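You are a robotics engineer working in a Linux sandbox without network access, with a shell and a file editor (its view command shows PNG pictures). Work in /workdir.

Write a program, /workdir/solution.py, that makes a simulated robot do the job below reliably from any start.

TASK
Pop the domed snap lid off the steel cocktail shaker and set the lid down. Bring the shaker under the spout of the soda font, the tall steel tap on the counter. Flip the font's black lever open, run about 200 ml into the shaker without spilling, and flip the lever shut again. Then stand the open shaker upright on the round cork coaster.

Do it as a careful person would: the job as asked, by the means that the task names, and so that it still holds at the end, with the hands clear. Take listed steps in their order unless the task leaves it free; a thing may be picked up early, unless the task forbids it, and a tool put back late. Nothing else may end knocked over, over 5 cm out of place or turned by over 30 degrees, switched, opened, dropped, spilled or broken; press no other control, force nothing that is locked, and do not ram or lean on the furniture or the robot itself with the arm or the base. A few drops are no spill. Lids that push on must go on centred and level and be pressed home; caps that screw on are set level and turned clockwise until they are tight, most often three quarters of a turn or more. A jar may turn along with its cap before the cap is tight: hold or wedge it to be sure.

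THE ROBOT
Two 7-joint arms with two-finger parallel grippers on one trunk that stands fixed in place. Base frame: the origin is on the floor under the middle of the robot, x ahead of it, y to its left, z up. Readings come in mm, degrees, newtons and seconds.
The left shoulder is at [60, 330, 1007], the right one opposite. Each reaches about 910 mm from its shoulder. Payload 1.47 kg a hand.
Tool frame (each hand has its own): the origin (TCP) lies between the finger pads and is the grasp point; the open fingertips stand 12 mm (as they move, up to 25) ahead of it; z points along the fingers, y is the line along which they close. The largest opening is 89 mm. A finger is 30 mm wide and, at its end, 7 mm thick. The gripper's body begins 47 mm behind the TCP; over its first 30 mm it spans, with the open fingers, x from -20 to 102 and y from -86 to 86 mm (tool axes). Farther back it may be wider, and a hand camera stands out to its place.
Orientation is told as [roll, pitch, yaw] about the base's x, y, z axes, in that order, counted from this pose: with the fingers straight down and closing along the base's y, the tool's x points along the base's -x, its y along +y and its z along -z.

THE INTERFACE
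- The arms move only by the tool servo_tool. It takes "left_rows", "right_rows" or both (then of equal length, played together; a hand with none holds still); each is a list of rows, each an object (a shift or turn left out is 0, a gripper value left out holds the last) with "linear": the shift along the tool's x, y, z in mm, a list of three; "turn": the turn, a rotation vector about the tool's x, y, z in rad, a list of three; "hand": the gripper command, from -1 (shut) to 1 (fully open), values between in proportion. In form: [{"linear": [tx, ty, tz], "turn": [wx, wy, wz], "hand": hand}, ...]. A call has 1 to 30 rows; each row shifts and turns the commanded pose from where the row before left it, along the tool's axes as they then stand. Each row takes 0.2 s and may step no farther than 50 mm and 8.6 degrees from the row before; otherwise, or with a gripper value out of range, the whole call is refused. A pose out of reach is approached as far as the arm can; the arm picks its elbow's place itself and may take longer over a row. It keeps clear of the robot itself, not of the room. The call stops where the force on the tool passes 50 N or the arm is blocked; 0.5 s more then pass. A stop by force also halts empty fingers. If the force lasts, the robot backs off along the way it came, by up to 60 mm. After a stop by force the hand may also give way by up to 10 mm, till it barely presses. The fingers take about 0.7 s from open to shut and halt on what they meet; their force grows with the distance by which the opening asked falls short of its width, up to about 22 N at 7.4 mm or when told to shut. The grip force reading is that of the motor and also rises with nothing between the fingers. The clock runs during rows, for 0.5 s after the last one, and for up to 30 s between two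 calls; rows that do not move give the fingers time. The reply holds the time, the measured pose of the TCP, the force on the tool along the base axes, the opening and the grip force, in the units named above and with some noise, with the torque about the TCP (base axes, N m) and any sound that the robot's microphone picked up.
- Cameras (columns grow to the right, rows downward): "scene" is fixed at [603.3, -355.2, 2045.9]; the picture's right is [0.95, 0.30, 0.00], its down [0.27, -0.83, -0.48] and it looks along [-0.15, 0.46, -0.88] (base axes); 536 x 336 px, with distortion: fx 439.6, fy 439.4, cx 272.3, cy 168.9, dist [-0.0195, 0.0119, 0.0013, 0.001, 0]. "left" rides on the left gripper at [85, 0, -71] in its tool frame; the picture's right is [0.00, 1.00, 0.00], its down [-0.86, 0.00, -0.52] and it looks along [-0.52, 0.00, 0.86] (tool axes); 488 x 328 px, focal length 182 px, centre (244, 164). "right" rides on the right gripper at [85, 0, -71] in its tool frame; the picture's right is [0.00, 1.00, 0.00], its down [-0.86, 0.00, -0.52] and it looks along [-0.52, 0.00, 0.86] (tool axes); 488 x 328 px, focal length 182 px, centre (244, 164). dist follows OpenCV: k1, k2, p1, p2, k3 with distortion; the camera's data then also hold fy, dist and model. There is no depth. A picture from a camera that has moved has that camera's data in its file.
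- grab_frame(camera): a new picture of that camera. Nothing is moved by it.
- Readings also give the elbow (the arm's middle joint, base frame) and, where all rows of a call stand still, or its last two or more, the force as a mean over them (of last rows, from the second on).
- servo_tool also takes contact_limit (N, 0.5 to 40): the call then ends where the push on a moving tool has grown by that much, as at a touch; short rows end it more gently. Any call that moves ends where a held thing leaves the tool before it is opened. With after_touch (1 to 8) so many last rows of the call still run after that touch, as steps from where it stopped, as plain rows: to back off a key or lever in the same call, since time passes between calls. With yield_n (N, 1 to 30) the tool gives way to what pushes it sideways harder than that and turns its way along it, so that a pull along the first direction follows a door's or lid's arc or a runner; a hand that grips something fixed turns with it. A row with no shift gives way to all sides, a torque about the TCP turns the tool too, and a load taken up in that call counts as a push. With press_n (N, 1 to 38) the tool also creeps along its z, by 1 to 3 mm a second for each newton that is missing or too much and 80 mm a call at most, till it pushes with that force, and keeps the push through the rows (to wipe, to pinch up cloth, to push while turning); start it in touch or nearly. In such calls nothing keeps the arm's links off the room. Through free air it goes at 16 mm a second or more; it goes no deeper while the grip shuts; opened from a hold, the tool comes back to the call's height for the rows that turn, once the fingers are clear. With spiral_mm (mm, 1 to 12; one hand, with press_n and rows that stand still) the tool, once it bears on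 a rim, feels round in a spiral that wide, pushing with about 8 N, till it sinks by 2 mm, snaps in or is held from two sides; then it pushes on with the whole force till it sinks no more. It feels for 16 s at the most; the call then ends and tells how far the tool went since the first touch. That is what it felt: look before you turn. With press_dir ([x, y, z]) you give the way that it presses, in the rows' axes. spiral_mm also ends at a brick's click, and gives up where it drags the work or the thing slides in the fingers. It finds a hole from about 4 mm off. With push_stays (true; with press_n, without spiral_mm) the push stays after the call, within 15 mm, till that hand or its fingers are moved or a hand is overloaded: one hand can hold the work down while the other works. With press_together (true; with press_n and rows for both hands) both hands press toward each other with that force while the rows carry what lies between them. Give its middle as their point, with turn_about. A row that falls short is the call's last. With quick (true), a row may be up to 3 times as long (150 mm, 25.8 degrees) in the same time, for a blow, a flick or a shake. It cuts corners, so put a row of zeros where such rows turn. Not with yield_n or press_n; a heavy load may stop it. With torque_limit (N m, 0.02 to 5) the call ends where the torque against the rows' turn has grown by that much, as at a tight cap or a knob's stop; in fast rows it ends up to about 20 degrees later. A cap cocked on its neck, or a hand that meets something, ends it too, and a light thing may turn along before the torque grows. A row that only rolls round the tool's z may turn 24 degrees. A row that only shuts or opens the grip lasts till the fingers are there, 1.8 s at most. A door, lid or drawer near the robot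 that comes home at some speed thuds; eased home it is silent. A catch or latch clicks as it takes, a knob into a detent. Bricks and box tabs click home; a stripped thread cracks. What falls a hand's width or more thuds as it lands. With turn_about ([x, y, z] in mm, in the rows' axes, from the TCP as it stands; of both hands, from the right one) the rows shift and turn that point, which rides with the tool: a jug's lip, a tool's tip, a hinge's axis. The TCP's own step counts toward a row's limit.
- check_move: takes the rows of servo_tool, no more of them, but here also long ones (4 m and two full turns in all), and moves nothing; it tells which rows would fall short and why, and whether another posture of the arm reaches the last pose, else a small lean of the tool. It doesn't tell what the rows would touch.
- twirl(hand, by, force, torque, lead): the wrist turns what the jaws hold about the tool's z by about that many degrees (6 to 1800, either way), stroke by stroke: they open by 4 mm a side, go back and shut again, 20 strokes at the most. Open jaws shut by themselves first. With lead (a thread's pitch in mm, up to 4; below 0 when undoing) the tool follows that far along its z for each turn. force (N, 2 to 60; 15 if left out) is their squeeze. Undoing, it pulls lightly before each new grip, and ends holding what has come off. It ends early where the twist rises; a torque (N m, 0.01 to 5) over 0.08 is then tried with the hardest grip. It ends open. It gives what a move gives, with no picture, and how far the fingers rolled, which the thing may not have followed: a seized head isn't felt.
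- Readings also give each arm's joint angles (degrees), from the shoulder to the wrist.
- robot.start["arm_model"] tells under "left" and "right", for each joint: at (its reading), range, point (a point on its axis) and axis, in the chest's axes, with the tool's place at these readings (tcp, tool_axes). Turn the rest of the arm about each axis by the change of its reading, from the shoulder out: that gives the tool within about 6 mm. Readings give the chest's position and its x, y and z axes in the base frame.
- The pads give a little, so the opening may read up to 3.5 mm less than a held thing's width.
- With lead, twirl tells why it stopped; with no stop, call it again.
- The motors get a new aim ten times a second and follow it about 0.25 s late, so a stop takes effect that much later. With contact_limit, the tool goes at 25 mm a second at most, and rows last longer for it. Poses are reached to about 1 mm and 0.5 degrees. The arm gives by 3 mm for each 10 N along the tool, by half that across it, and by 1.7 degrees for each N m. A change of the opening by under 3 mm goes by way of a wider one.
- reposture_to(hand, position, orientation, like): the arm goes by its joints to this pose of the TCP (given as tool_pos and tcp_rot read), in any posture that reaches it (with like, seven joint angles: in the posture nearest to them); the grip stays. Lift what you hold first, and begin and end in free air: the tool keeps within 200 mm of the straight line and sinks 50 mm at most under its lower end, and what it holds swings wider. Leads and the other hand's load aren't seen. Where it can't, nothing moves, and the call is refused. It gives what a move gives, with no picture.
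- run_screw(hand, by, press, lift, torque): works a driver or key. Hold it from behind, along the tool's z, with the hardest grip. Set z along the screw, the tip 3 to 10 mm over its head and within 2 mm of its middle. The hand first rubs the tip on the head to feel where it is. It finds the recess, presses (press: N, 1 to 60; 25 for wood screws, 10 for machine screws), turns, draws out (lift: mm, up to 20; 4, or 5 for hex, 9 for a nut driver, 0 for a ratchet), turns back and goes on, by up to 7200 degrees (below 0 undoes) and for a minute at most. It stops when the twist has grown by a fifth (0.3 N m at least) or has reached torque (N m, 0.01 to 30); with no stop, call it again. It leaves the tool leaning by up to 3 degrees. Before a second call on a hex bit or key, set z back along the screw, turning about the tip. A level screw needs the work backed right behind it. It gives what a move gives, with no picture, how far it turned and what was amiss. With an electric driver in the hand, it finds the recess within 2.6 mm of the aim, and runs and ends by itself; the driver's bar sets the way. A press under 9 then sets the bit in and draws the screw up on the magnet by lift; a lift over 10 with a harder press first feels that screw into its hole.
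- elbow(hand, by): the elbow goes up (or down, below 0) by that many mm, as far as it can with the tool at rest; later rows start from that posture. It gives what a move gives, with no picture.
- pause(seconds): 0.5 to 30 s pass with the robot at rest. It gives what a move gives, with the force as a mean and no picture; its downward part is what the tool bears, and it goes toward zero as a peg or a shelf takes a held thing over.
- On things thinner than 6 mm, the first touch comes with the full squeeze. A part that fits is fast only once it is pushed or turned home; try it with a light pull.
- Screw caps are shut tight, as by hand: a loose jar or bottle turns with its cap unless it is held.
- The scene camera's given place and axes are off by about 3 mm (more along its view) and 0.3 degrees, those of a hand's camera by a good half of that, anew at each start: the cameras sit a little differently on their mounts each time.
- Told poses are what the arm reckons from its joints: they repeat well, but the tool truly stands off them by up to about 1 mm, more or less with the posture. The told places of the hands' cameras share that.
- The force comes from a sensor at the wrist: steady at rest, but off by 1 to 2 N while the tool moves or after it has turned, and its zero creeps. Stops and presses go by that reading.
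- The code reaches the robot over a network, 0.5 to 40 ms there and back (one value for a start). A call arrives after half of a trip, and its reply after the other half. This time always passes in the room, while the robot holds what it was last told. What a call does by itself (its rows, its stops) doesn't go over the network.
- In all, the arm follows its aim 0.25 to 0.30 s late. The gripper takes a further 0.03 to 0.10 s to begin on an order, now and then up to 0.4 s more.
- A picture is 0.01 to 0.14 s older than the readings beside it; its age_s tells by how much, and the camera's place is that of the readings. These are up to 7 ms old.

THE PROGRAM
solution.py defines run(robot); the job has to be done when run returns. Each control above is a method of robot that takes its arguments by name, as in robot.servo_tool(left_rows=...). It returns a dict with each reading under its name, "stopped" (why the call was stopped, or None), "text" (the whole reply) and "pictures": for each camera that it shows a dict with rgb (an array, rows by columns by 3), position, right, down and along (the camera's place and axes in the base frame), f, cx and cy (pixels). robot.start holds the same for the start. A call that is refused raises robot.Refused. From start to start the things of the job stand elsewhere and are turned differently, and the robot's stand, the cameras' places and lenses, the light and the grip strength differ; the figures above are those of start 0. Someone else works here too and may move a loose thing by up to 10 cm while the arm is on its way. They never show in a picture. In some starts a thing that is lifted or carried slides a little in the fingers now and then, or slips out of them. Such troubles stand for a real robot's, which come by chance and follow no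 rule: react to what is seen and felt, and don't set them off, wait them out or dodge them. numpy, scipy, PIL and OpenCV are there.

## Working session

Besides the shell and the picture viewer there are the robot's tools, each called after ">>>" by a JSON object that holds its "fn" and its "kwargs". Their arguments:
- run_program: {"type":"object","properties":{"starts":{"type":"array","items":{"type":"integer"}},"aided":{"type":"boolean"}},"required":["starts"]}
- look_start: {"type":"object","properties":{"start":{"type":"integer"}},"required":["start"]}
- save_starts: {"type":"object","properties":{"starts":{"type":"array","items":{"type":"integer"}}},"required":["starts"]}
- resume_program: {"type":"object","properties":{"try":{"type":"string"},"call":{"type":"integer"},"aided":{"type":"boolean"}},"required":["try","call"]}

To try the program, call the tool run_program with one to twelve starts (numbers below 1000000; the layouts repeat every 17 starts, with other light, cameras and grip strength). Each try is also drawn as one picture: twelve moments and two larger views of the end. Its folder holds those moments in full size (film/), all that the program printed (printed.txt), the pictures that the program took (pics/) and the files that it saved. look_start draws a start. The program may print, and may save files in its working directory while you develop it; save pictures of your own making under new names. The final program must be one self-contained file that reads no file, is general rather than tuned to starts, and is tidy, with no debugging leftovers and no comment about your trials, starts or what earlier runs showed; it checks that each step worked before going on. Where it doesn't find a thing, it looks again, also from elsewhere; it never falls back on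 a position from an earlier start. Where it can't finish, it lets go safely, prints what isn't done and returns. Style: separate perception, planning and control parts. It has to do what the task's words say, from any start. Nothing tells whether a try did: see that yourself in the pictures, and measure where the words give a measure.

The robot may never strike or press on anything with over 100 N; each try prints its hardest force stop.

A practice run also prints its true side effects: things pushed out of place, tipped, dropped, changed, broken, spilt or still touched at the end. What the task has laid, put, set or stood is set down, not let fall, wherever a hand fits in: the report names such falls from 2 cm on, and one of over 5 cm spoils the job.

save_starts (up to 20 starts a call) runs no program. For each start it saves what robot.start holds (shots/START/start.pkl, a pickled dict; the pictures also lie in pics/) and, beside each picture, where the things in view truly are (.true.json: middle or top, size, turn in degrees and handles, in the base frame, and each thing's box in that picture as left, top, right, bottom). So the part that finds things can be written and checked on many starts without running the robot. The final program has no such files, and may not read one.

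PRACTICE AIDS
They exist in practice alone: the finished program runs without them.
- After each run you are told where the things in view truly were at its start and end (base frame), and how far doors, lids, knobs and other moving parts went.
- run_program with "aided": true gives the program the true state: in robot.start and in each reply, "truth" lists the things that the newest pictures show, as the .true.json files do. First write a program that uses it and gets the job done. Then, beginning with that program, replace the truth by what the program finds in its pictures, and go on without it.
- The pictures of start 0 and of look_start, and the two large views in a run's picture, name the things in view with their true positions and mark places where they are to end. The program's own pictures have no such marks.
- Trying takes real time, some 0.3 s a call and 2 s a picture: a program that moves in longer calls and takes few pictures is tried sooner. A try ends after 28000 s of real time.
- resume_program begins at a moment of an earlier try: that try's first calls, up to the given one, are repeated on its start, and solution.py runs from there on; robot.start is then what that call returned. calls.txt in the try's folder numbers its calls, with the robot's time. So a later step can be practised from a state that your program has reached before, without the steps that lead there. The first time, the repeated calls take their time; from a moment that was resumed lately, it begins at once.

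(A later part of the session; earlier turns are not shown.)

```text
t 110.9 left pos [330.1, -128.3, 981.1] rot [4.2, 85.1, 98.9] F [-0.2, 0.1, -2.7] T [0.03, -0.02, 0.01] w 76.7 28.1 q [137.8, 37.6, -94.3, 149.1, 143.5, 82.9, -130.4] err 10.9
t 111.9 left pos [330.2, -128.2, 981.1] rot [4.3, 85.1, 99.0] F [0.0, 0.2, -0.1] T [-0.01, -0.01, 0.0] w 88.9 0.1 q [137.8, 37.6, -94.3, 149.1, 143.5, 82.9, -130.4] 
  SNAP released left [('cocktail shaker', [330.0, -131.0, 981.0], 0), ('coaster', [330.0, -130.0, 903.0], 0), ('shaker lid', [584.0, -208.0, 929.0], 0)]
t 113.9 left pos [319.8, -19.0, 990.3] rot [4.5, 85.1, 99.2] F [0.0, 0.0, 0.1] T [0.01, -0.01, -0.01] w 88.9 0.0 q [143.7, 43.1, -115.4, 164.3, 129.9, 97.3, -129.5] err 0.9
  SNAP end left [('cocktail shaker', [330.0, -131.0, 981.0], 0), ('coaster', [330.0, -130.0, 903.0], 0), ('shaker lid', [584.0, -208.0, 929.0], 0)]
  SNAP end right [('cocktail shaker', [330.0, -131.0, 981.0], 0), ('coaster', [330.0, -130.0, 903.0], 0), ('shaker lid', [584.0, -208.0, 929.0], 0)]
  SNAP end scene [('cocktail shaker', [330.0, -131.0, 981.0], 0), ('coaster', [330.0, -130.0, 903.0], 0), ('shaker lid', [584.0, -208.0, 929.0], 0)]

start 10: the program ran to its end; ended at 102 s after 60 calls; force stops 0; side effects: shaker tipped; spilled 171 ml or g; font pan was pushed out of place; card was pushed out of place; shaker is still touched; something was spilt; picture: runs/010_start10/film.png
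truly, at the start (base frame, mm): cocktail shaker middle [460.0, 120.0, 975.0], turned -90.0 degrees; coaster middle [430.0, -80.0, 903.0], turned -90.0 degrees; shaker lid middle [460.0, 120.0, 1069.0], turned -90.0 degrees; yellow-banded cup middle [590.0, 400.0, 941.0], turned -90.0 degrees; muddler middle [585.0, 250.0, 914.0], turned -82.0 degrees; guest card middle [570.0, -150.0, 900.0], turned 17.0 degrees
truly, at the end (base frame, mm): cocktail shaker middle [771.0, -42.0, 953.0], turned -112.0 degrees; coaster middle [430.0, -80.0, 903.0], turned -90.0 degrees; drip tray grate middle [824.0, -135.0, 911.0], turned -84.0 degrees; soda font drip tray middle [826.0, -136.0, 909.0], turned -84.0 degrees; shaker lid middle [684.0, -158.0, 929.0], turned -120.0 degrees; guest card middle [600.0, -50.0, 900.0], turned 8.0 degrees; soda font lever middle [865.0, -70.0, 1246.0], turned to -0.0 degrees (shut 0.0, open 40.0); syrup pump bottle middle [930.0, 150.0, 991.0], turned -90.0 degrees; syrup pump middle [911.0, 150.0, 1115.0], slid to -0.0 (shut 0.0, open 20.0); guest card middle [570.0, -150.0, 900.0], turned 17.0 degrees; muddler middle [585.0, 250.0, 914.0], turned -82.0 degrees; grenadine bottle middle [940.0, 330.0, 1011.0], turned -98.0 degrees
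truly, parts that move: soda font lever turns from 0 (shut) to 40 (open) degrees: 0 at the start, 0 to 38.9 on the way, -0 at the end; syrup pump slides from 0 (shut) to 20 (open) mm: -0 at the start, -0 to -0 on the way, -0 at the end
8.0, -37.3, 48.4, 51.3, 12.2, -24.4] 
  W full 95.3 [-4.5, 5.59, 19.12] [0.92, 1.78, -0.27] [-0.15, -0.27, 0.07] []
RESULT ml 64.22018348623843 5.700000000000003
  SNAP dry left [('cocktail shaker', [782.0, -51.0, 969.0], 65), ('coaster', [430.0, -80.0, 903.0], 0), ('shaker lid', [684.0, -158.0, 929.0], 0)]
t 96.7 right pos [759.3, -100.7, 1278.7] rot [-0.3, 79.3, -165.0] F [-0.3, 0.0, -0.1] T [-0.01, -0.01, -0.01] w 88.8 0.0 q [51.9, 20.4, -34.3, 85.6, 51.8, -2.3, -39.8] err 3.9
  SNAP shut right [('cocktail shaker', [782.0, -51.0, 969.0], 65), ('coaster', [430.0, -80.0, 903.0], 0), ('shaker lid', [684.0, -158.0, 929.0], 0)]
t 99.5 right pos [406.7, -94.6, 1229.5] rot [0.0, 35.3, -146.1] F [0.0, 0.1, -0.2] T [0.01, -0.03, -0.01] w 88.8 0.0 q [151.2, 47.3, -146.4, 115.8, 43.2, 74.6, -31.7] err 2.1
  SNAP coaster right [('cocktail shaker', [782.0, -51.0, 969.0], 66), ('coaster', [430.0, -80.0, 903.0], 0), ('shaker lid', [684.0, -158.0, 929.0], 0)]
STOPPED stopped in row 4 (left hand): the held thing left the tool; the commanded pose is now the measured one
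["left joints allow a turn about the tool's z of: [90.0, -360.0]", 'stopped in row 4 (left hand): the held thing left the tool; the commanded pose is now the measured one']
t 100.9 left pos [786.2, -45.3, 1016.8] rot [-6.8, 85.9, 124.9] F [-2.0, 0.2, 8.3] T [-0.23, -0.18, 0.07] w 0.0 21.2 q [57.8, 55.5, -54.3, 80.5, 149.2, 52.1, -115.8] err 116.8
EVENT 100.9 left cocktail shaker [782. -51. 969.] [771. -43. 953.] rel [-52.  10. -21.] [-64.  10.  -7.] tilt 81 stopped in row 4 (left hand): the held thing left the tool; the commanded pose is now the measured one []
EVENT LOST left 100.9 [ 786.2  -45.3 1016.8]
  W  102.4 [-1.3, 0.59, 8.22] [-0.09, -0.04, 0.0] [-0.19, 0.03, -0.06] []
  SNAP lost left [('cocktail shaker', [771.0, -42.0, 953.0], 80), ('coaster', [430.0, -80.0, 903.0], 0), ('shaker lid', [684.0, -158.0, 929.0], 0)]
  SNAP lost right [('cocktail shaker', [771.0, -42.0, 953.0], 80), ('coaster', [430.0, -80.0, 903.0], 0), ('shaker lid', [684.0, -158.0, 929.0], 0)]
  SNAP lost scene [('cocktail shaker', [771.0, -42.0, 953.0], 80), ('coaster', [430.0, -80.0, 903.0], 0), ('shaker lid', [684.0, -158.0, 929.0], 0)]
EVENT {'name': 'cocktail shaker', 'centre': [771.0, -42.0, 953.0], 'size': [88.0, 86.0, 150.0], 'yaw': -112.0, 'tilt': 80, 'foot_top_z': [880.0, 1025.0]} {'name': 'shaker lid', 'centre': [684.0, -158.0, 929.0], 'size': [98.0, 98.0, 59.0], 'yaw': -120.0, 'tilt': 0, 'foot_top_z': [900.0, 959.0]}

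start 11: the program ran to its end; ended at 116 s after 68 calls; force stops 0; side effects: none; picture: runs/010_start11/film.png
truly, at the start (base frame, mm): cocktail shaker middle [360.0, 70.0, 975.0], turned -90.0 degrees; coaster middle [330.0, -130.0, 903.0], turned -90.0 degrees; shaker lid middle [360.0, 70.0, 1069.0], turned -90.0 degrees; yellow-banded cup middle [490.0, 350.0, 941.0], turned -90.0 degrees; green-banded cup middle [515.0, 470.0, 941.0], turned -90.0 degrees; muddler middle [485.0, 200.0, 914.0], turned -82.0 degrees; red-banded cup middle [500.0, 600.0, 941.0], turned -90.0 degrees
truly, at the end (base frame, mm): cocktail shaker middle [330.0, -130.0, 981.0], turned -85.0 degrees; coaster middle [330.0, -129.0, 903.0], turned -90.0 degrees; guest card middle [480.0, 0.0, 900.0], turned -1.0 degrees; guest card middle [500.0, -100.0, 900.0], turned 8.0 degrees; guest card middle [470.0, -200.0, 900.0], turned 17.0 degrees; muddler middle [485.0, 200.0, 914.0], turned -82.0 degrees; shaker lid middle [584.0, -208.0, 929.0], turned -129.0 degrees; drip tray grate middle [710.0, -120.0, 911.0], turned -90.0 degrees; yellow-banded cup middle [490.0, 350.0, 941.0], turned -90.0 degrees; soda font drip tray middle [710.0, -120.0, 909.0], turned -90.0 degrees
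truly, parts that move: soda font lever turns from 0 (shut) to 40 (open) degrees: 0 at the start, 0 to 38.3 on the way, -0 at the end; syrup pump slides from 0 (shut) to 20 (open) mm: -0 at the start, -0 to -0 on the way, -0 at the end
3.7] T [0.01, 0.0, 0.04] w 76.5 26.2 q [143.4, 42.4, -117.3, 162.4, 128.1, 96.1, -128.2] err 1.4
["left joints allow a turn about the tool's z of: [80.0, -310.0]"]
  SNAP near right [('cocktail shaker', [330.0, -18.0, 1004.0], 3), ('coaster', [330.0, -130.0, 903.0], 0), ('shaker lid', [584.0, -208.0, 929.0], 0)]
t 109.4 left pos [330.4, -127.8, 1002.1] rot [4.8, 85.0, 100.0] F [-0.1, 0.2, -4.1] T [-0.05, -0.01, 0.02] w 76.5 25.9 q [142.5, 39.5, -99.8, 149.0, 142.4, 81.2, -126.6] err 1.1
["left joints allow a turn about the tool's z of: [80.0, -320.0]"]
  SNAP above right [('cocktail shaker', [330.0, -127.0, 1004.0], 3), ('coaster', [330.0, -130.0, 903.0], 0), ('shaker lid', [584.0, -208.0, 929.0], 0)]
  SNAP above left [('cocktail shaker', [330.0, -127.0, 1004.0], 3), ('coaster', [330.0, -130.0, 903.0], 0), ('shaker lid', [584.0, -208.0, 929.0], 0)]
STOPPED stopped in row 14 (left hand): the force on the tool changed by as much as was asked; the commanded pose now lies on the row's line, as far along as the tool got
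["left joints allow a turn about the tool's z of: [80.0, -320.0]", "stopped in row 14 (left hand): the force on the tool changed by as much as was asked; the commanded pose now lies on the row's line, as far along as the tool got"]
t 112.8 left pos [330.5, -128.1, 979.9] rot [4.8, 84.9, 100.0] F [-0.5, -0.2, -3.6] T [0.0, -0.02, 0.08] w 76.5 26.0 q [138.1, 38.6, -94.3, 149.3, 144.3, 82.7, -129.7] err 9.7
t 113.8 left pos [330.5, -128.1, 980.0] rot [4.8, 84.9, 100.0] F [-0.2, 0.2, 0.1] T [0.01, -0.01, 0.04] w 88.8 0.0 q [138.1, 38.6, -94.3, 149.3, 144.3, 82.7, -129.7] 
  SNAP released left [('cocktail shaker', [330.0, -130.0, 981.0], 0), ('coaster', [330.0, -129.0, 903.0], 0), ('shaker lid', [584.0, -208.0, 929.0], 0)]
t 115.8 left pos [321.3, -19.0, 989.7] rot [4.8, 84.9, 100.0] F [0.0, -0.2, 0.2] T [0.03, 0.0, 0.0] w 88.8 0.1 q [143.5, 43.8, -114.9, 164.3, 130.7, 97.1, -129.0] err 0.4
EVENT 115.8 left cocktail shaker [ 330. -127.  982.] [ 330. -130.  981.] rel [ 2.  0. -1.] [  1.   1. 112.] tilt 0 None []
  SNAP end left [('cocktail shaker', [330.0, -130.0, 981.0], 0), ('coaster', [330.0, -129.0, 903.0], 0), ('shaker lid', [584.0, -208.0, 929.0], 0)]
  SNAP end right [('cocktail shaker', [330.0, -130.0, 981.0], 0), ('coaster', [330.0, -129.0, 903.0], 0), ('shaker lid', [584.0, -208.0, 929.0], 0)]
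  SNAP end scene [('cocktail shaker', [330.0, -130.0, 981.0], 0), ('coaster', [330.0, -129.0, 903.0], 0), ('shaker lid', [584.0, -208.0, 929.0], 0)]

start 12: the program ran to its end; ended at 113 s after 68 calls; force stops 0; side effects: none; picture: runs/010_start12/film.png
truly, at the start (base frame, mm): cocktail shaker middle [360.0, 70.0, 975.0], turned -90.0 degrees; coaster middle [330.0, -130.0, 903.0], turned -90.0 degrees; shaker lid middle [360.0, 70.0, 1069.0], turned -90.0 degrees; yellow-banded cup middle [490.0, 350.0, 941.0], turned -90.0 degrees; green-banded cup middle [515.0, 470.0, 941.0], turned -90.0 degrees; muddler middle [485.0, 200.0, 914.0], turned -82.0 degrees; guest card middle [470.0, -200.0, 900.0], turned 17.0 degrees; red-banded cup middle [500.0, 600.0, 941.0], turned -90.0 degrees; guest card middle [500.0, -100.0, 900.0], turned 8.0 degrees
truly, at the end (base frame, mm): cocktail shaker middle [330.0, -130.0, 981.0], turned -85.0 degrees; coaster middle [330.0, -130.0, 903.0], turned -90.0 degrees; guest card middle [480.0, 0.0, 900.0], turned -1.0 degrees; guest card middle [500.0, -100.0, 900.0], turned 8.0 degrees; guest card middle [470.0, -200.0, 900.0], turned 17.0 degrees; muddler middle [485.0, 200.0, 914.0], turned -82.0 degrees; shaker lid middle [583.0, -209.0, 929.0], turned -130.0 degrees; yellow-banded cup middle [490.0, 350.0, 941.0], turned -90.0 degrees; drip tray grate middle [710.0, -120.0, 911.0], turned -90.0 degrees; soda font drip tray middle [710.0, -120.0, 909.0], turned -90.0 degrees
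truly, parts that move: soda font lever turns from 0 (shut) to 40 (open) degrees: 0 at the start, 0 to 38.3 on the way, -0 at the end; syrup pump slides from 0 (shut) to 20 (open) mm: -0 at the start, -0 to -0 on the way, -0 at the end
turn about the tool's z of: [90.0, -320.0]"]
t 104.0 left pos [330.0, -19.7, 1002.0] rot [4.7, 84.8, 99.7] F [0.8, -0.2, -3.7] T [0.05, 0.01, -0.11] w 76.8 27.7 q [143.4, 42.7, -117.3, 162.3, 128.0, 96.1, -128.0] err 1.0
["left joints allow a turn about the tool's z of: [80.0, -310.0]"]
  SNAP near right [('cocktail shaker', [330.0, -22.0, 1002.0], 0), ('coaster', [330.0, -130.0, 903.0], 0), ('shaker lid', [583.0, -209.0, 929.0], 0)]
t 106.4 left pos [330.1, -127.3, 1002.1] rot [4.7, 84.8, 99.8] F [0.4, 0.5, -4.2] T [-0.04, -0.01, -0.07] w 76.8 27.8 q [142.5, 39.8, -100.0, 149.1, 142.1, 81.4, -126.3] err 1.2
["left joints allow a turn about the tool's z of: [80.0, -320.0]"]
  SNAP above right [('cocktail shaker', [330.0, -130.0, 1002.0], 0), ('coaster', [330.0, -130.0, 903.0], 0), ('shaker lid', [583.0, -209.0, 929.0], 0)]
  SNAP above left [('cocktail shaker', [330.0, -130.0, 1002.0], 0), ('coaster', [330.0, -130.0, 903.0], 0), ('shaker lid', [583.0, -209.0, 929.0], 0)]
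STOPPED stopped in row 13 (left hand): the force on the tool changed by as much as was asked; the commanded pose now lies on the row's line, as far along as the tool got
["left joints allow a turn about the tool's z of: [80.0, -320.0]", "stopped in row 13 (left hand): the force on the tool changed by as much as was asked; the commanded pose now lies on the row's line, as far along as the tool got"]
t 109.6 left pos [330.6, -127.8, 981.6] rot [4.5, 84.8, 99.6] F [-0.1, 0.2, -2.8] T [0.03, -0.01, -0.03] w 76.8 28.2 q [138.4, 38.9, -94.8, 149.2, 143.9, 82.8, -129.2] err 11.5
t 110.5 left pos [329.9, -128.6, 981.4] rot [4.6, 84.8, 99.6] F [0.0, 0.0, 0.0] T [0.0, 0.01, 0.0] w 89.0 0.1 q [138.5, 38.9, -94.7, 149.2, 144.1, 82.7, -129.3] 
  SNAP released left [('cocktail shaker', [330.0, -130.0, 981.0], 0), ('coaster', [330.0, -130.0, 903.0], 0), ('shaker lid', [583.0, -209.0, 929.0], 0)]
t 112.5 left pos [320.3, -19.1, 990.9] rot [4.4, 84.8, 99.5] F [0.2, -0.4, -0.1] T [-0.01, 0.0, -0.03] w 89.0 0.1 q [143.9, 44.3, -115.3, 164.4, 130.5, 97.2, -128.6] err 0.9
  SNAP end left [('cocktail shaker', [330.0, -130.0, 981.0], 0), ('coaster', [330.0, -130.0, 903.0], 0), ('shaker lid', [583.0, -209.0, 929.0], 0)]
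  SNAP end right [('cocktail shaker', [330.0, -130.0, 981.0], 0), ('coaster', [330.0, -130.0, 903.0], 0), ('shaker lid', [583.0, -209.0, 929.0], 0)]
  SNAP end scene [('cocktail shaker', [330.0, -130.0, 981.0], 0), ('coaster', [330.0, -130.0, 903.0], 0), ('shaker lid', [583.0, -209.0, 929.0], 0)]

start 13: the program ran to its end; ended at 108 s after 68 calls; force stops 0; side effects: coaster tipped; card tipped; card on the floor; font pan was pushed out of place; card was pushed out of place; coaster was pushed out of place; picture: runs/010_start13/film.png
truly, at the start (base frame, mm): cocktail shaker middle [360.0, 70.0, 975.0], turned -90.0 degrees; coaster middle [330.0, -130.0, 903.0], turned -90.0 degrees; shaker lid middle [360.0, 70.0, 1069.0], turned -90.0 degrees; yellow-banded cup middle [490.0, 350.0, 941.0], turned -90.0 degrees; green-banded cup middle [515.0, 470.0, 941.0], turned -90.0 degrees; muddler middle [485.0, 200.0, 914.0], turned -82.0 degrees; red-banded cup middle [500.0, 600.0, 941.0], turned -90.0 degrees
truly, at the end (base frame, mm): cocktail shaker middle [194.0, -110.0, 976.0], turned -85.0 degrees; guest card middle [198.0, -151.0, 900.0], turned -94.0 degrees; guest card middle [470.0, -200.0, 900.0], turned 17.0 degrees; shaker lid middle [583.0, -209.0, 929.0], turned -129.0 degrees; muddler middle [485.0, 200.0, 914.0], turned -82.0 degrees
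truly, parts that move: soda font lever turns from 0 (shut) to 40 (open) degrees: 0 at the start, 0 to 38.2 on the way, -0 at the end; syrup pump slides from 0 (shut) to 20 (open) mm: -0 at the start, -0 to -0 on the way, -0 at the end
49.] rel [-783. -104.  867.] [-810.  -86.  875.] tilt 180 None ['heard: thud, thud, thud']
['left hand out of reach, approached as far as the arm can: row 12 (row 12: joint 1, 5 at its end (1 is at the shoulder); short by 16.0 mm and 0.0 degrees)', "left joints allow a turn about the tool's z of: [90.0, -260.0]", 'heard: thud, thud, thud']
  SNAP above right [('cocktail shaker', [196.0, -108.0, 977.0], 1), ('coaster', [129.0, -171.0, 49.0], 180), ('shaker lid', [583.0, -209.0, 929.0], 0)]
  SNAP above left [('cocktail shaker', [196.0, -108.0, 977.0], 1), ('coaster', [129.0, -171.0, 49.0], 180), ('shaker lid', [583.0, -209.0, 929.0], 0)]
STOPPED stopped in row 4 (left hand): the force on the tool changed by as much as was asked; the commanded pose now lies on the row's line, as far along as the tool got
['left hand out of reach, approached as far as the arm can: row 3 (row 3: joint 1, 5 at its end (1 is at the shoulder); short by 3.0 mm and 0.0 degrees)', "left joints allow a turn about the tool's z of: [90.0, -260.0]", "stopped in row 4 (left hand): the force on the tool changed by as much as was asked; the commanded pose now lies on the row's line, as far along as the tool got"]
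t 106.3 left pos [195.2, -107.4, 1002.0] rot [-1.9, 85.0, 92.8] F [0.3, 1.5, 3.0] T [0.18, -0.17, 0.01] w 80.3 27.9 q [175.6, 99.2, -89.7, 167.9, 175.3, 78.5, -80.0] err 79.0
t 107.3 left pos [194.8, -107.9, 1001.6] rot [2.6, 84.8, 97.1] F [0.3, 0.1, 0.2] T [0.02, 0.01, -0.05] w 88.9 0.1 q [175.6, 99.0, -89.8, 167.9, 174.9, 78.6, -79.7] 
  SNAP released left [('cocktail shaker', [194.0, -110.0, 976.0], 0), ('coaster', [129.0, -171.0, 49.0], 180), ('shaker lid', [583.0, -209.0, 929.0], 0)]
['left hand out of reach, approached as far as the arm can: row 1 (row 1: joint 1, 5 at its end (1 is at the shoulder); short by 16.0 mm and 0.0 degrees)', "left joints allow a turn about the tool's z of: [90.0, -260.0]"]
t 108.0 left pos [195.6, -105.8, 1001.5] rot [2.7, 84.9, 97.2] F [0.2, 0.4, -0.1] T [-0.02, -0.01, -0.04] w 88.9 0.1 q [175.5, 97.5, -90.5, 168.2, 174.3, 78.9, -81.1] err 108.5
  SNAP end left [('cocktail shaker', [194.0, -110.0, 976.0], 0), ('coaster', [129.0, -171.0, 49.0], 180), ('shaker lid', [583.0, -209.0, 929.0], 0)]
  SNAP end right [('cocktail shaker', [194.0, -110.0, 976.0], 0), ('coaster', [129.0, -171.0, 49.0], 180), ('shaker lid', [583.0, -209.0, 929.0], 0)]
  SNAP end scene [('cocktail shaker', [194.0, -110.0, 976.0], 0), ('shaker lid', [583.0, -209.0, 929.0], 0)]

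start 14: the program ran to its end; ended at 116 s after 68 calls; force stops 0; side effects: none; picture: runs/010_start14/film.png
truly, at the start (base frame, mm): cocktail shaker middle [360.0, 120.0, 975.0], turned -90.0 degrees; coaster middle [330.0, -80.0, 903.0], turned -90.0 degrees; shaker lid middle [360.0, 120.0, 1069.0], turned -90.0 degrees; yellow-banded cup middle [490.0, 400.0, 941.0], turned -90.0 degrees; muddler middle [485.0, 250.0, 914.0], turned -82.0 degrees; green-banded cup middle [515.0, 520.0, 941.0], turned -90.0 degrees
truly, at the end (base frame, mm): cocktail shaker middle [331.0, -80.0, 981.0], turned -85.0 degrees; coaster middle [331.0, -80.0, 903.0], turned -90.0 degrees; guest card middle [480.0, 50.0, 900.0], turned -1.0 degrees; guest card middle [500.0, -50.0, 900.0], turned 8.0 degrees; guest card middle [470.0, -150.0, 900.0], turned 17.0 degrees; muddler middle [485.0, 250.0, 914.0], turned -82.0 degrees; shaker lid middle [585.0, -159.0, 929.0], turned -128.0 degrees; drip tray grate middle [710.0, -70.0, 911.0], turned -90.0 degrees; yellow-banded cup middle [490.0, 400.0, 941.0], turned -90.0 degrees; soda font drip tray middle [710.0, -70.0, 909.0], turned -90.0 degrees
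truly, parts that move: soda font lever turns from 0 (shut) to 40 (open) degrees: 0 at the start, 0 to 39.2 on the way, 0 at the end; syrup pump slides from 0 (shut) to 20 (open) mm: -0 at the start, -0 to -0 on the way, -0 at the end
ow a turn about the tool's z of: [90.0, -320.0]"]
t 106.7 left pos [329.9, 29.9, 1002.0] rot [-2.6, 84.9, 92.2] F [0.4, -0.2, -3.7] T [0.03, 0.03, -0.06] w 76.8 20.5 q [135.8, 45.9, -121.8, 165.9, 119.6, 106.5, -129.9] err 1.0
["left joints allow a turn about the tool's z of: [80.0, -310.0]"]
  SNAP near right [('cocktail shaker', [331.0, 28.0, 1001.0], 0), ('coaster', [330.0, -80.0, 903.0], 0), ('shaker lid', [585.0, -159.0, 929.0], 0)]
t 109.1 left pos [330.0, -78.5, 1001.7] rot [-2.2, 84.9, 92.8] F [0.2, -0.1, -3.5] T [0.06, 0.03, -0.03] w 76.8 21.2 q [143.4, 43.9, -106.9, 156.2, 138.2, 89.8, -125.6] err 0.7
["left joints allow a turn about the tool's z of: [80.0, -310.0]"]
  SNAP above right [('cocktail shaker', [331.0, -80.0, 1001.0], 0), ('coaster', [330.0, -80.0, 903.0], 0), ('shaker lid', [585.0, -159.0, 929.0], 0)]
  SNAP above left [('cocktail shaker', [331.0, -80.0, 1001.0], 0), ('coaster', [330.0, -80.0, 903.0], 0), ('shaker lid', [585.0, -159.0, 929.0], 0)]
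STOPPED stopped in row 13 (left hand): the force on the tool changed by as much as was asked; the commanded pose now lies on the row's line, as far along as the tool got
["left joints allow a turn about the tool's z of: [80.0, -320.0]", "stopped in row 13 (left hand): the force on the tool changed by as much as was asked; the commanded pose now lies on the row's line, as far along as the tool got"]
t 112.4 left pos [329.8, -78.8, 982.1] rot [-2.1, 84.9, 92.9] F [-0.1, -0.1, -3.2] T [-0.02, 0.0, 0.01] w 76.8 21.4 q [139.9, 42.1, -102.2, 156.4, 139.8, 90.8, -129.0] err 12.0
t 113.4 left pos [329.8, -78.8, 982.2] rot [-2.1, 84.9, 92.8] F [-0.1, -0.2, 0.1] T [0.03, -0.01, 0.01] w 88.8 0.0 q [139.9, 42.1, -102.2, 156.4, 139.8, 90.8, -129.0] 
  SNAP released left [('cocktail shaker', [331.0, -80.0, 981.0], 0), ('coaster', [331.0, -80.0, 903.0], 0), ('shaker lid', [585.0, -159.0, 929.0], 0)]
t 115.4 left pos [320.2, 30.5, 991.6] rot [-2.2, 84.9, 92.8] F [-0.3, -0.2, -0.1] T [-0.01, -0.01, 0.04] w 88.8 0.1 q [136.2, 47.8, -119.9, 168.3, 121.9, 107.9, -130.2] err 0.2
  SNAP end left [('cocktail shaker', [331.0, -80.0, 981.0], 0), ('coaster', [331.0, -80.0, 903.0], 0), ('shaker lid', [585.0, -159.0, 929.0], 0)]
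  SNAP end right [('cocktail shaker', [331.0, -80.0, 981.0], 0), ('coaster', [331.0, -80.0, 903.0], 0), ('shaker lid', [585.0, -159.0, 929.0], 0)]
  SNAP end scene [('cocktail shaker', [331.0, -80.0, 981.0], 0), ('coaster', [331.0, -80.0, 903.0], 0), ('shaker lid', [585.0, -159.0, 929.0], 0)]

start 15: the program ran to its end; ended at 113 s after 68 calls; force stops 0; side effects: none; picture: runs/010_start15/film.png
truly, at the start (base frame, mm): cocktail shaker middle [410.0, 120.0, 975.0], turned -90.0 degrees; coaster middle [380.0, -80.0, 903.0], turned -90.0 degrees; shaker lid middle [410.0, 120.0, 1069.0], turned -90.0 degrees; guest card middle [520.0, -150.0, 900.0], turned 17.0 degrees
truly, at the end (base frame, mm): cocktail shaker middle [380.0, -82.0, 981.0], turned -85.0 degrees; coaster middle [380.0, -80.0, 903.0], turned -90.0 degrees; guest card middle [530.0, 50.0, 900.0], turned -1.0 degrees; guest card middle [550.0, -50.0, 900.0], turned 8.0 degrees; guest card middle [520.0, -150.0, 900.0], turned 17.0 degrees; muddler middle [535.0, 250.0, 914.0], turned -82.0 degrees; shaker lid middle [634.0, -158.0, 929.0], turned -125.0 degrees; drip tray grate middle [760.0, -70.0, 911.0], turned -90.0 degrees; yellow-banded cup middle [540.0, 400.0, 941.0], turned -90.0 degrees; soda font drip tray middle [760.0, -70.0, 909.0], turned -90.0 degrees
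truly, parts that move: soda font lever turns from 0 (shut) to 40 (open) degrees: 0 at the start, 0 to 39.6 on the way, 0 at the end; syrup pump slides from 0 (shut) to 20 (open) mm: -0 at the start, -0 to -0 on the way, -0 at the end

["left joints allow a turn about the tool's z of: [90.0, -320.0]"]
t 104.7 left pos [380.3, 29.7, 1002.4] rot [2.1, 85.2, 97.1] F [-0.1, -0.5, -3.9] T [0.0, 0.0, 0.02] w 76.8 28.0 q [127.2, 29.6, -117.0, 155.6, 112.7, 98.5, -136.1] err 1.5
["left joints allow a turn about the tool's z of: [40.0, -310.0]"]
  SNAP near right [('cocktail shaker', [380.0, 27.0, 1002.0], 0), ('coaster', [380.0, -80.0, 903.0], 0), ('shaker lid', [634.0, -158.0, 929.0], 0)]
t 107.1 left pos [380.6, -77.9, 1002.1] rot [1.8, 85.2, 96.8] F [-0.2, -0.1, -4.0] T [-0.01, 0.0, 0.04] w 76.8 28.6 q [130.3, 28.4, -100.7, 147.2, 128.8, 84.6, -133.4] err 1.2
["left joints allow a turn about the tool's z of: [80.0, -320.0]"]
  SNAP above right [('cocktail shaker', [380.0, -81.0, 1002.0], 0), ('coaster', [380.0, -80.0, 903.0], 0), ('shaker lid', [634.0, -158.0, 929.0], 0)]
  SNAP above left [('cocktail shaker', [380.0, -81.0, 1002.0], 0), ('coaster', [380.0, -80.0, 903.0], 0), ('shaker lid', [634.0, -158.0, 929.0], 0)]
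STOPPED stopped in row 13 (left hand): the force on the tool changed by as much as was asked; the commanded pose now lies on the row's line, as far along as the tool got
["left joints allow a turn about the tool's z of: [80.0, -360.0]", "stopped in row 13 (left hand): the force on the tool changed by as much as was asked; the commanded pose now lies on the row's line, as far along as the tool got"]
t 110.3 left pos [380.6, -78.7, 981.4] rot [2.0, 85.1, 97.0] F [-0.3, 0.4, -3.0] T [0.04, 0.02, 0.01] w 76.8 27.7 q [124.2, 27.1, -93.7, 147.3, 129.8, 85.3, -136.8] err 11.3
t 111.3 left pos [380.6, -78.7, 981.5] rot [2.0, 85.1, 97.0] F [-0.2, 0.3, 0.1] T [0.01, 0.0, 0.03] w 88.8 0.1 q [124.2, 27.1, -93.7, 147.2, 129.8, 85.3, -136.8] 
  SNAP released left [('cocktail shaker', [380.0, -82.0, 981.0], 0), ('coaster', [380.0, -80.0, 903.0], 0), ('shaker lid', [634.0, -158.0, 929.0], 0)]
t 113.2 left pos [370.7, 30.1, 991.1] rot [2.2, 85.1, 97.2] F [0.1, 0.2, 0.1] T [0.01, -0.01, -0.01] w 88.8 0.1 q [127.0, 30.5, -115.8, 157.7, 113.7, 99.4, -137.5] err 0.5
  SNAP end left [('cocktail shaker', [380.0, -82.0, 981.0], 0), ('coaster', [380.0, -80.0, 903.0], 0), ('shaker lid', [634.0, -158.0, 929.0], 0)]
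  SNAP end right [('cocktail shaker', [380.0, -82.0, 981.0], 0), ('coaster', [380.0, -80.0, 903.0], 0), ('shaker lid', [634.0, -158.0, 929.0], 0)]
  SNAP end scene [('cocktail shaker', [380.0, -82.0, 981.0], 0), ('coaster', [380.0, -80.0, 903.0], 0), ('shaker lid', [634.0, -158.0, 929.0], 0)]
```

```bash
cd /workdir; ls; ls dev runs; grep -h "EVENT\|RESULT" runs/010_start*/printed.txt | cut -c1-200 | head -80
```

```text
dev
pics
runs
shots
solution.py
start0
view
dev:
cam.py
e1.py
e2.py
e3.py
e4.py
e5.py
e6.py
k1.py
k2.py
k3.py
lib.py
mk.sh
mont.py

runs:
002_start1
003_start0
004_start0
005_start0
006_start0
007_start0
008_start0
009_start3
009_start4
009_start6
010_start1
010_start10
010_start11
010_start12
010_start13
010_start14
010_start15
010_start2
010_start5
010_start7
010_start8
010_start9
RESULT ml 190.62181447502547 5.5
EVENT 30.1 right shaker lid [542.  19. 954.] [ 684. -158.  951.] rel [-19.   0.  36.] [-21.   0.  38.] tilt 0 None []
EVENT 47.4 left cocktail shaker [ 460.  120. 1001.] [720.  27. 977.] rel [-0. -0.  3.] [-24.   2.   1.] tilt 5 None []
EVENT 50.5 left cocktail shaker [720.  27. 977.] [782. -48. 971.] rel [-24.   2.   1.] [-52.   9. -22.] tilt 65 None []
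RESULT ml 64.22018348623843 5.700000000000003
EVENT 100.9 left cocktail shaker [782. -51. 969.] [771. -43. 953.] rel [-52.  10. -21.] [-64.  10.  -7.] tilt 81 stopped in row 4 (left hand): the held thing left the tool; the commanded pose is now t
EVENT LOST left 100.9 [ 786.2  -45.3 1016.8]
EVENT {'name': 'cocktail shaker', 'centre': [771.0, -42.0, 953.0], 'size': [88.0, 86.0, 150.0], 'yaw': -112.0, 'tilt': 80, 'foot_top_z': [880.0, 1025.0]} {'name': 'shaker lid', 'centre': [684.0, -158.
RESULT ml 187.5637104994903 5.799999999999997
EVENT 102.2 left cocktail shaker [ 710. -120. 1001.] [ 623.    4. 1004.] rel [1. 1. 2.] [ 3.  0. -1.] tilt 3 None []
EVENT 115.8 left cocktail shaker [ 330. -127.  982.] [ 330. -130.  981.] rel [ 2.  0. -1.] [  1.   1. 112.] tilt 0 None []
RESULT ml 176.3506625891947 5.6000000000000085
EVENT 22.1 right shaker lid [ 360.   70. 1069.] [ 360.   70. 1084.] rel [-19.   0.  35.] [-27.   1.  47.] tilt 0 None ['heard: pop']
EVENT 39.4 left cocktail shaker [360.  69. 975.] [360.  69. 980.] rel [-1. -0.  3.] [-22.   0.   5.] tilt 1 None []
EVENT 44.6 left cocktail shaker [360.  69. 980.] [634. -14. 976.] rel [-22.   0.   5.] [-26.   2.   3.] tilt 3 None []
EVENT 47.2 left cocktail shaker [634. -14. 976.] [ 702. -110.  981.] rel [-26.   2.   3.] [-22.   0.  -9.] tilt 19 None []
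RESULT ml -28.542303771661594 5.5
EVENT 97.1 left cocktail shaker [ 702. -111.  981.] [624.   0. 976.] rel [-22.   1.  -9.] [-25.   1.   4.] tilt 1 None []
EVENT 101.8 left coaster [ 330. -130.  903.] [ 133. -146.   71.] rel [-166.    0.  284.] [-783. -104.  867.] tilt 153 None ['heard: thud']
EVENT 104.8 left coaster [ 133. -146.   71.] [ 129. -171.   49.] rel [-783. -104.  867.] [-810.  -86.  875.] tilt 180 None ['heard: thud, thud, thud']
RESULT ml 192.66055045871562 5.599999999999994
RESULT ml 206.93170234454638 5.599999999999994
RESULT ml 201.83486238532112 5.599999999999994
EVENT 43.1 left cocktail shaker [359.  70. 975.] [360.  69. 980.] rel [-0.  1.  2.] [-21.   0.   5.] tilt 1 None []
EVENT 48.4 left cocktail shaker [360.  69. 980.] [636. -16. 985.] rel [-21.   0.   5.] [-15.   0.   4.] tilt 1 None []
RESULT ml 197.75739041794083 5.700000000000003
EVENT 33.4 right shaker lid [441. -82. 955.] [ 584. -258.  951.] rel [-20.  -0.  35.] [-21.  -0.  39.] tilt 0 None []
RESULT ml 213.0479102956167 5.6000000000000085
EVENT 109.6 left cocktail shaker [630. -46. 999.] [ 330.  -69. 1005.] rel [-1.  1.  2.] [ 3.  1. -2.] tilt 3 None []
EVENT 118.5 left cocktail shaker [ 329. -177.  982.] [ 329. -180.  981.] rel [ 3.  1. -3.] [  2.   1. 111.] tilt 0 None []
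EVENT 25.6 right shaker lid [ 360.  170. 1096.] [399.  92. 932.] rel [-20.  -0.  37.] [-115.  -49.  170.] tilt 125 stopped in row 7 (right hand): the held thing left the tool; the commanded pose is no
EVENT LOST right 25.6 [ 438.6   64.1 1137.4]
EVENT {'name': 'cocktail shaker', 'centre': [360.0, 170.0, 975.0], 'size': [88.0, 86.0, 150.0], 'yaw': -90.0, 'tilt': 0, 'foot_top_z': [900.0, 1050.0]} {'name': 'shaker lid', 'centre': [399.0, 92.0, 9
EVENT 49.8 left cocktail shaker [ 360.  170. 1002.] [621.  78. 989.] rel [1. 0. 3.] [-11.   1.  -0.] tilt 3 None []
EVENT 49.8 left shaker lid [399.  92. 932.] [466.  58. 932.] rel [-412. -232.  -61.] [-395. -177.  -13.] tilt 126 None []
EVENT 52.3 left cocktail shaker [621.  78. 989.] [702. -14. 984.] rel [-11.   1.  -0.] [-17.   3.  -6.] tilt 29 None []
RESULT ml 226.2996941896024 5.400000000000006
EVENT 102.0 left cocktail shaker [702. -15. 984.] [613.  88. 981.] rel [-17.   3.  -5.] [-19.   1.   6.] tilt 8 None []
EVENT 106.5 left coaster [330. -30. 903.] [325. -34. 903.] rel [-165.   -1.  285.] [-170.   -2.  281.] tilt 0 None []
EVENT 106.5 left shaker lid [466.  58. 932.] [386.   1. 931.] rel [-20.  41. 351.] [-99.  20. 297.] tilt 125 None []
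EVENT 108.8 left coaster [325. -34. 903.] [ 320. -110.  903.] rel [-170.   -2.  281.] [-219.   45.  247.] tilt 0 None []
EVENT 108.8 left shaker lid [386.   1. 931.] [413. -23. 931.] rel [-99.  20. 297.] [-99.  56. 297.] tilt 125 None []
EVENT 113.1 left cocktail shaker [325. -38. 978.] [324. -29. 975.] rel [-19.   1.   7.] [-24.   1. 109.] tilt 0 None []
RESULT ml 180.42813455657492 5.799999999999997
```

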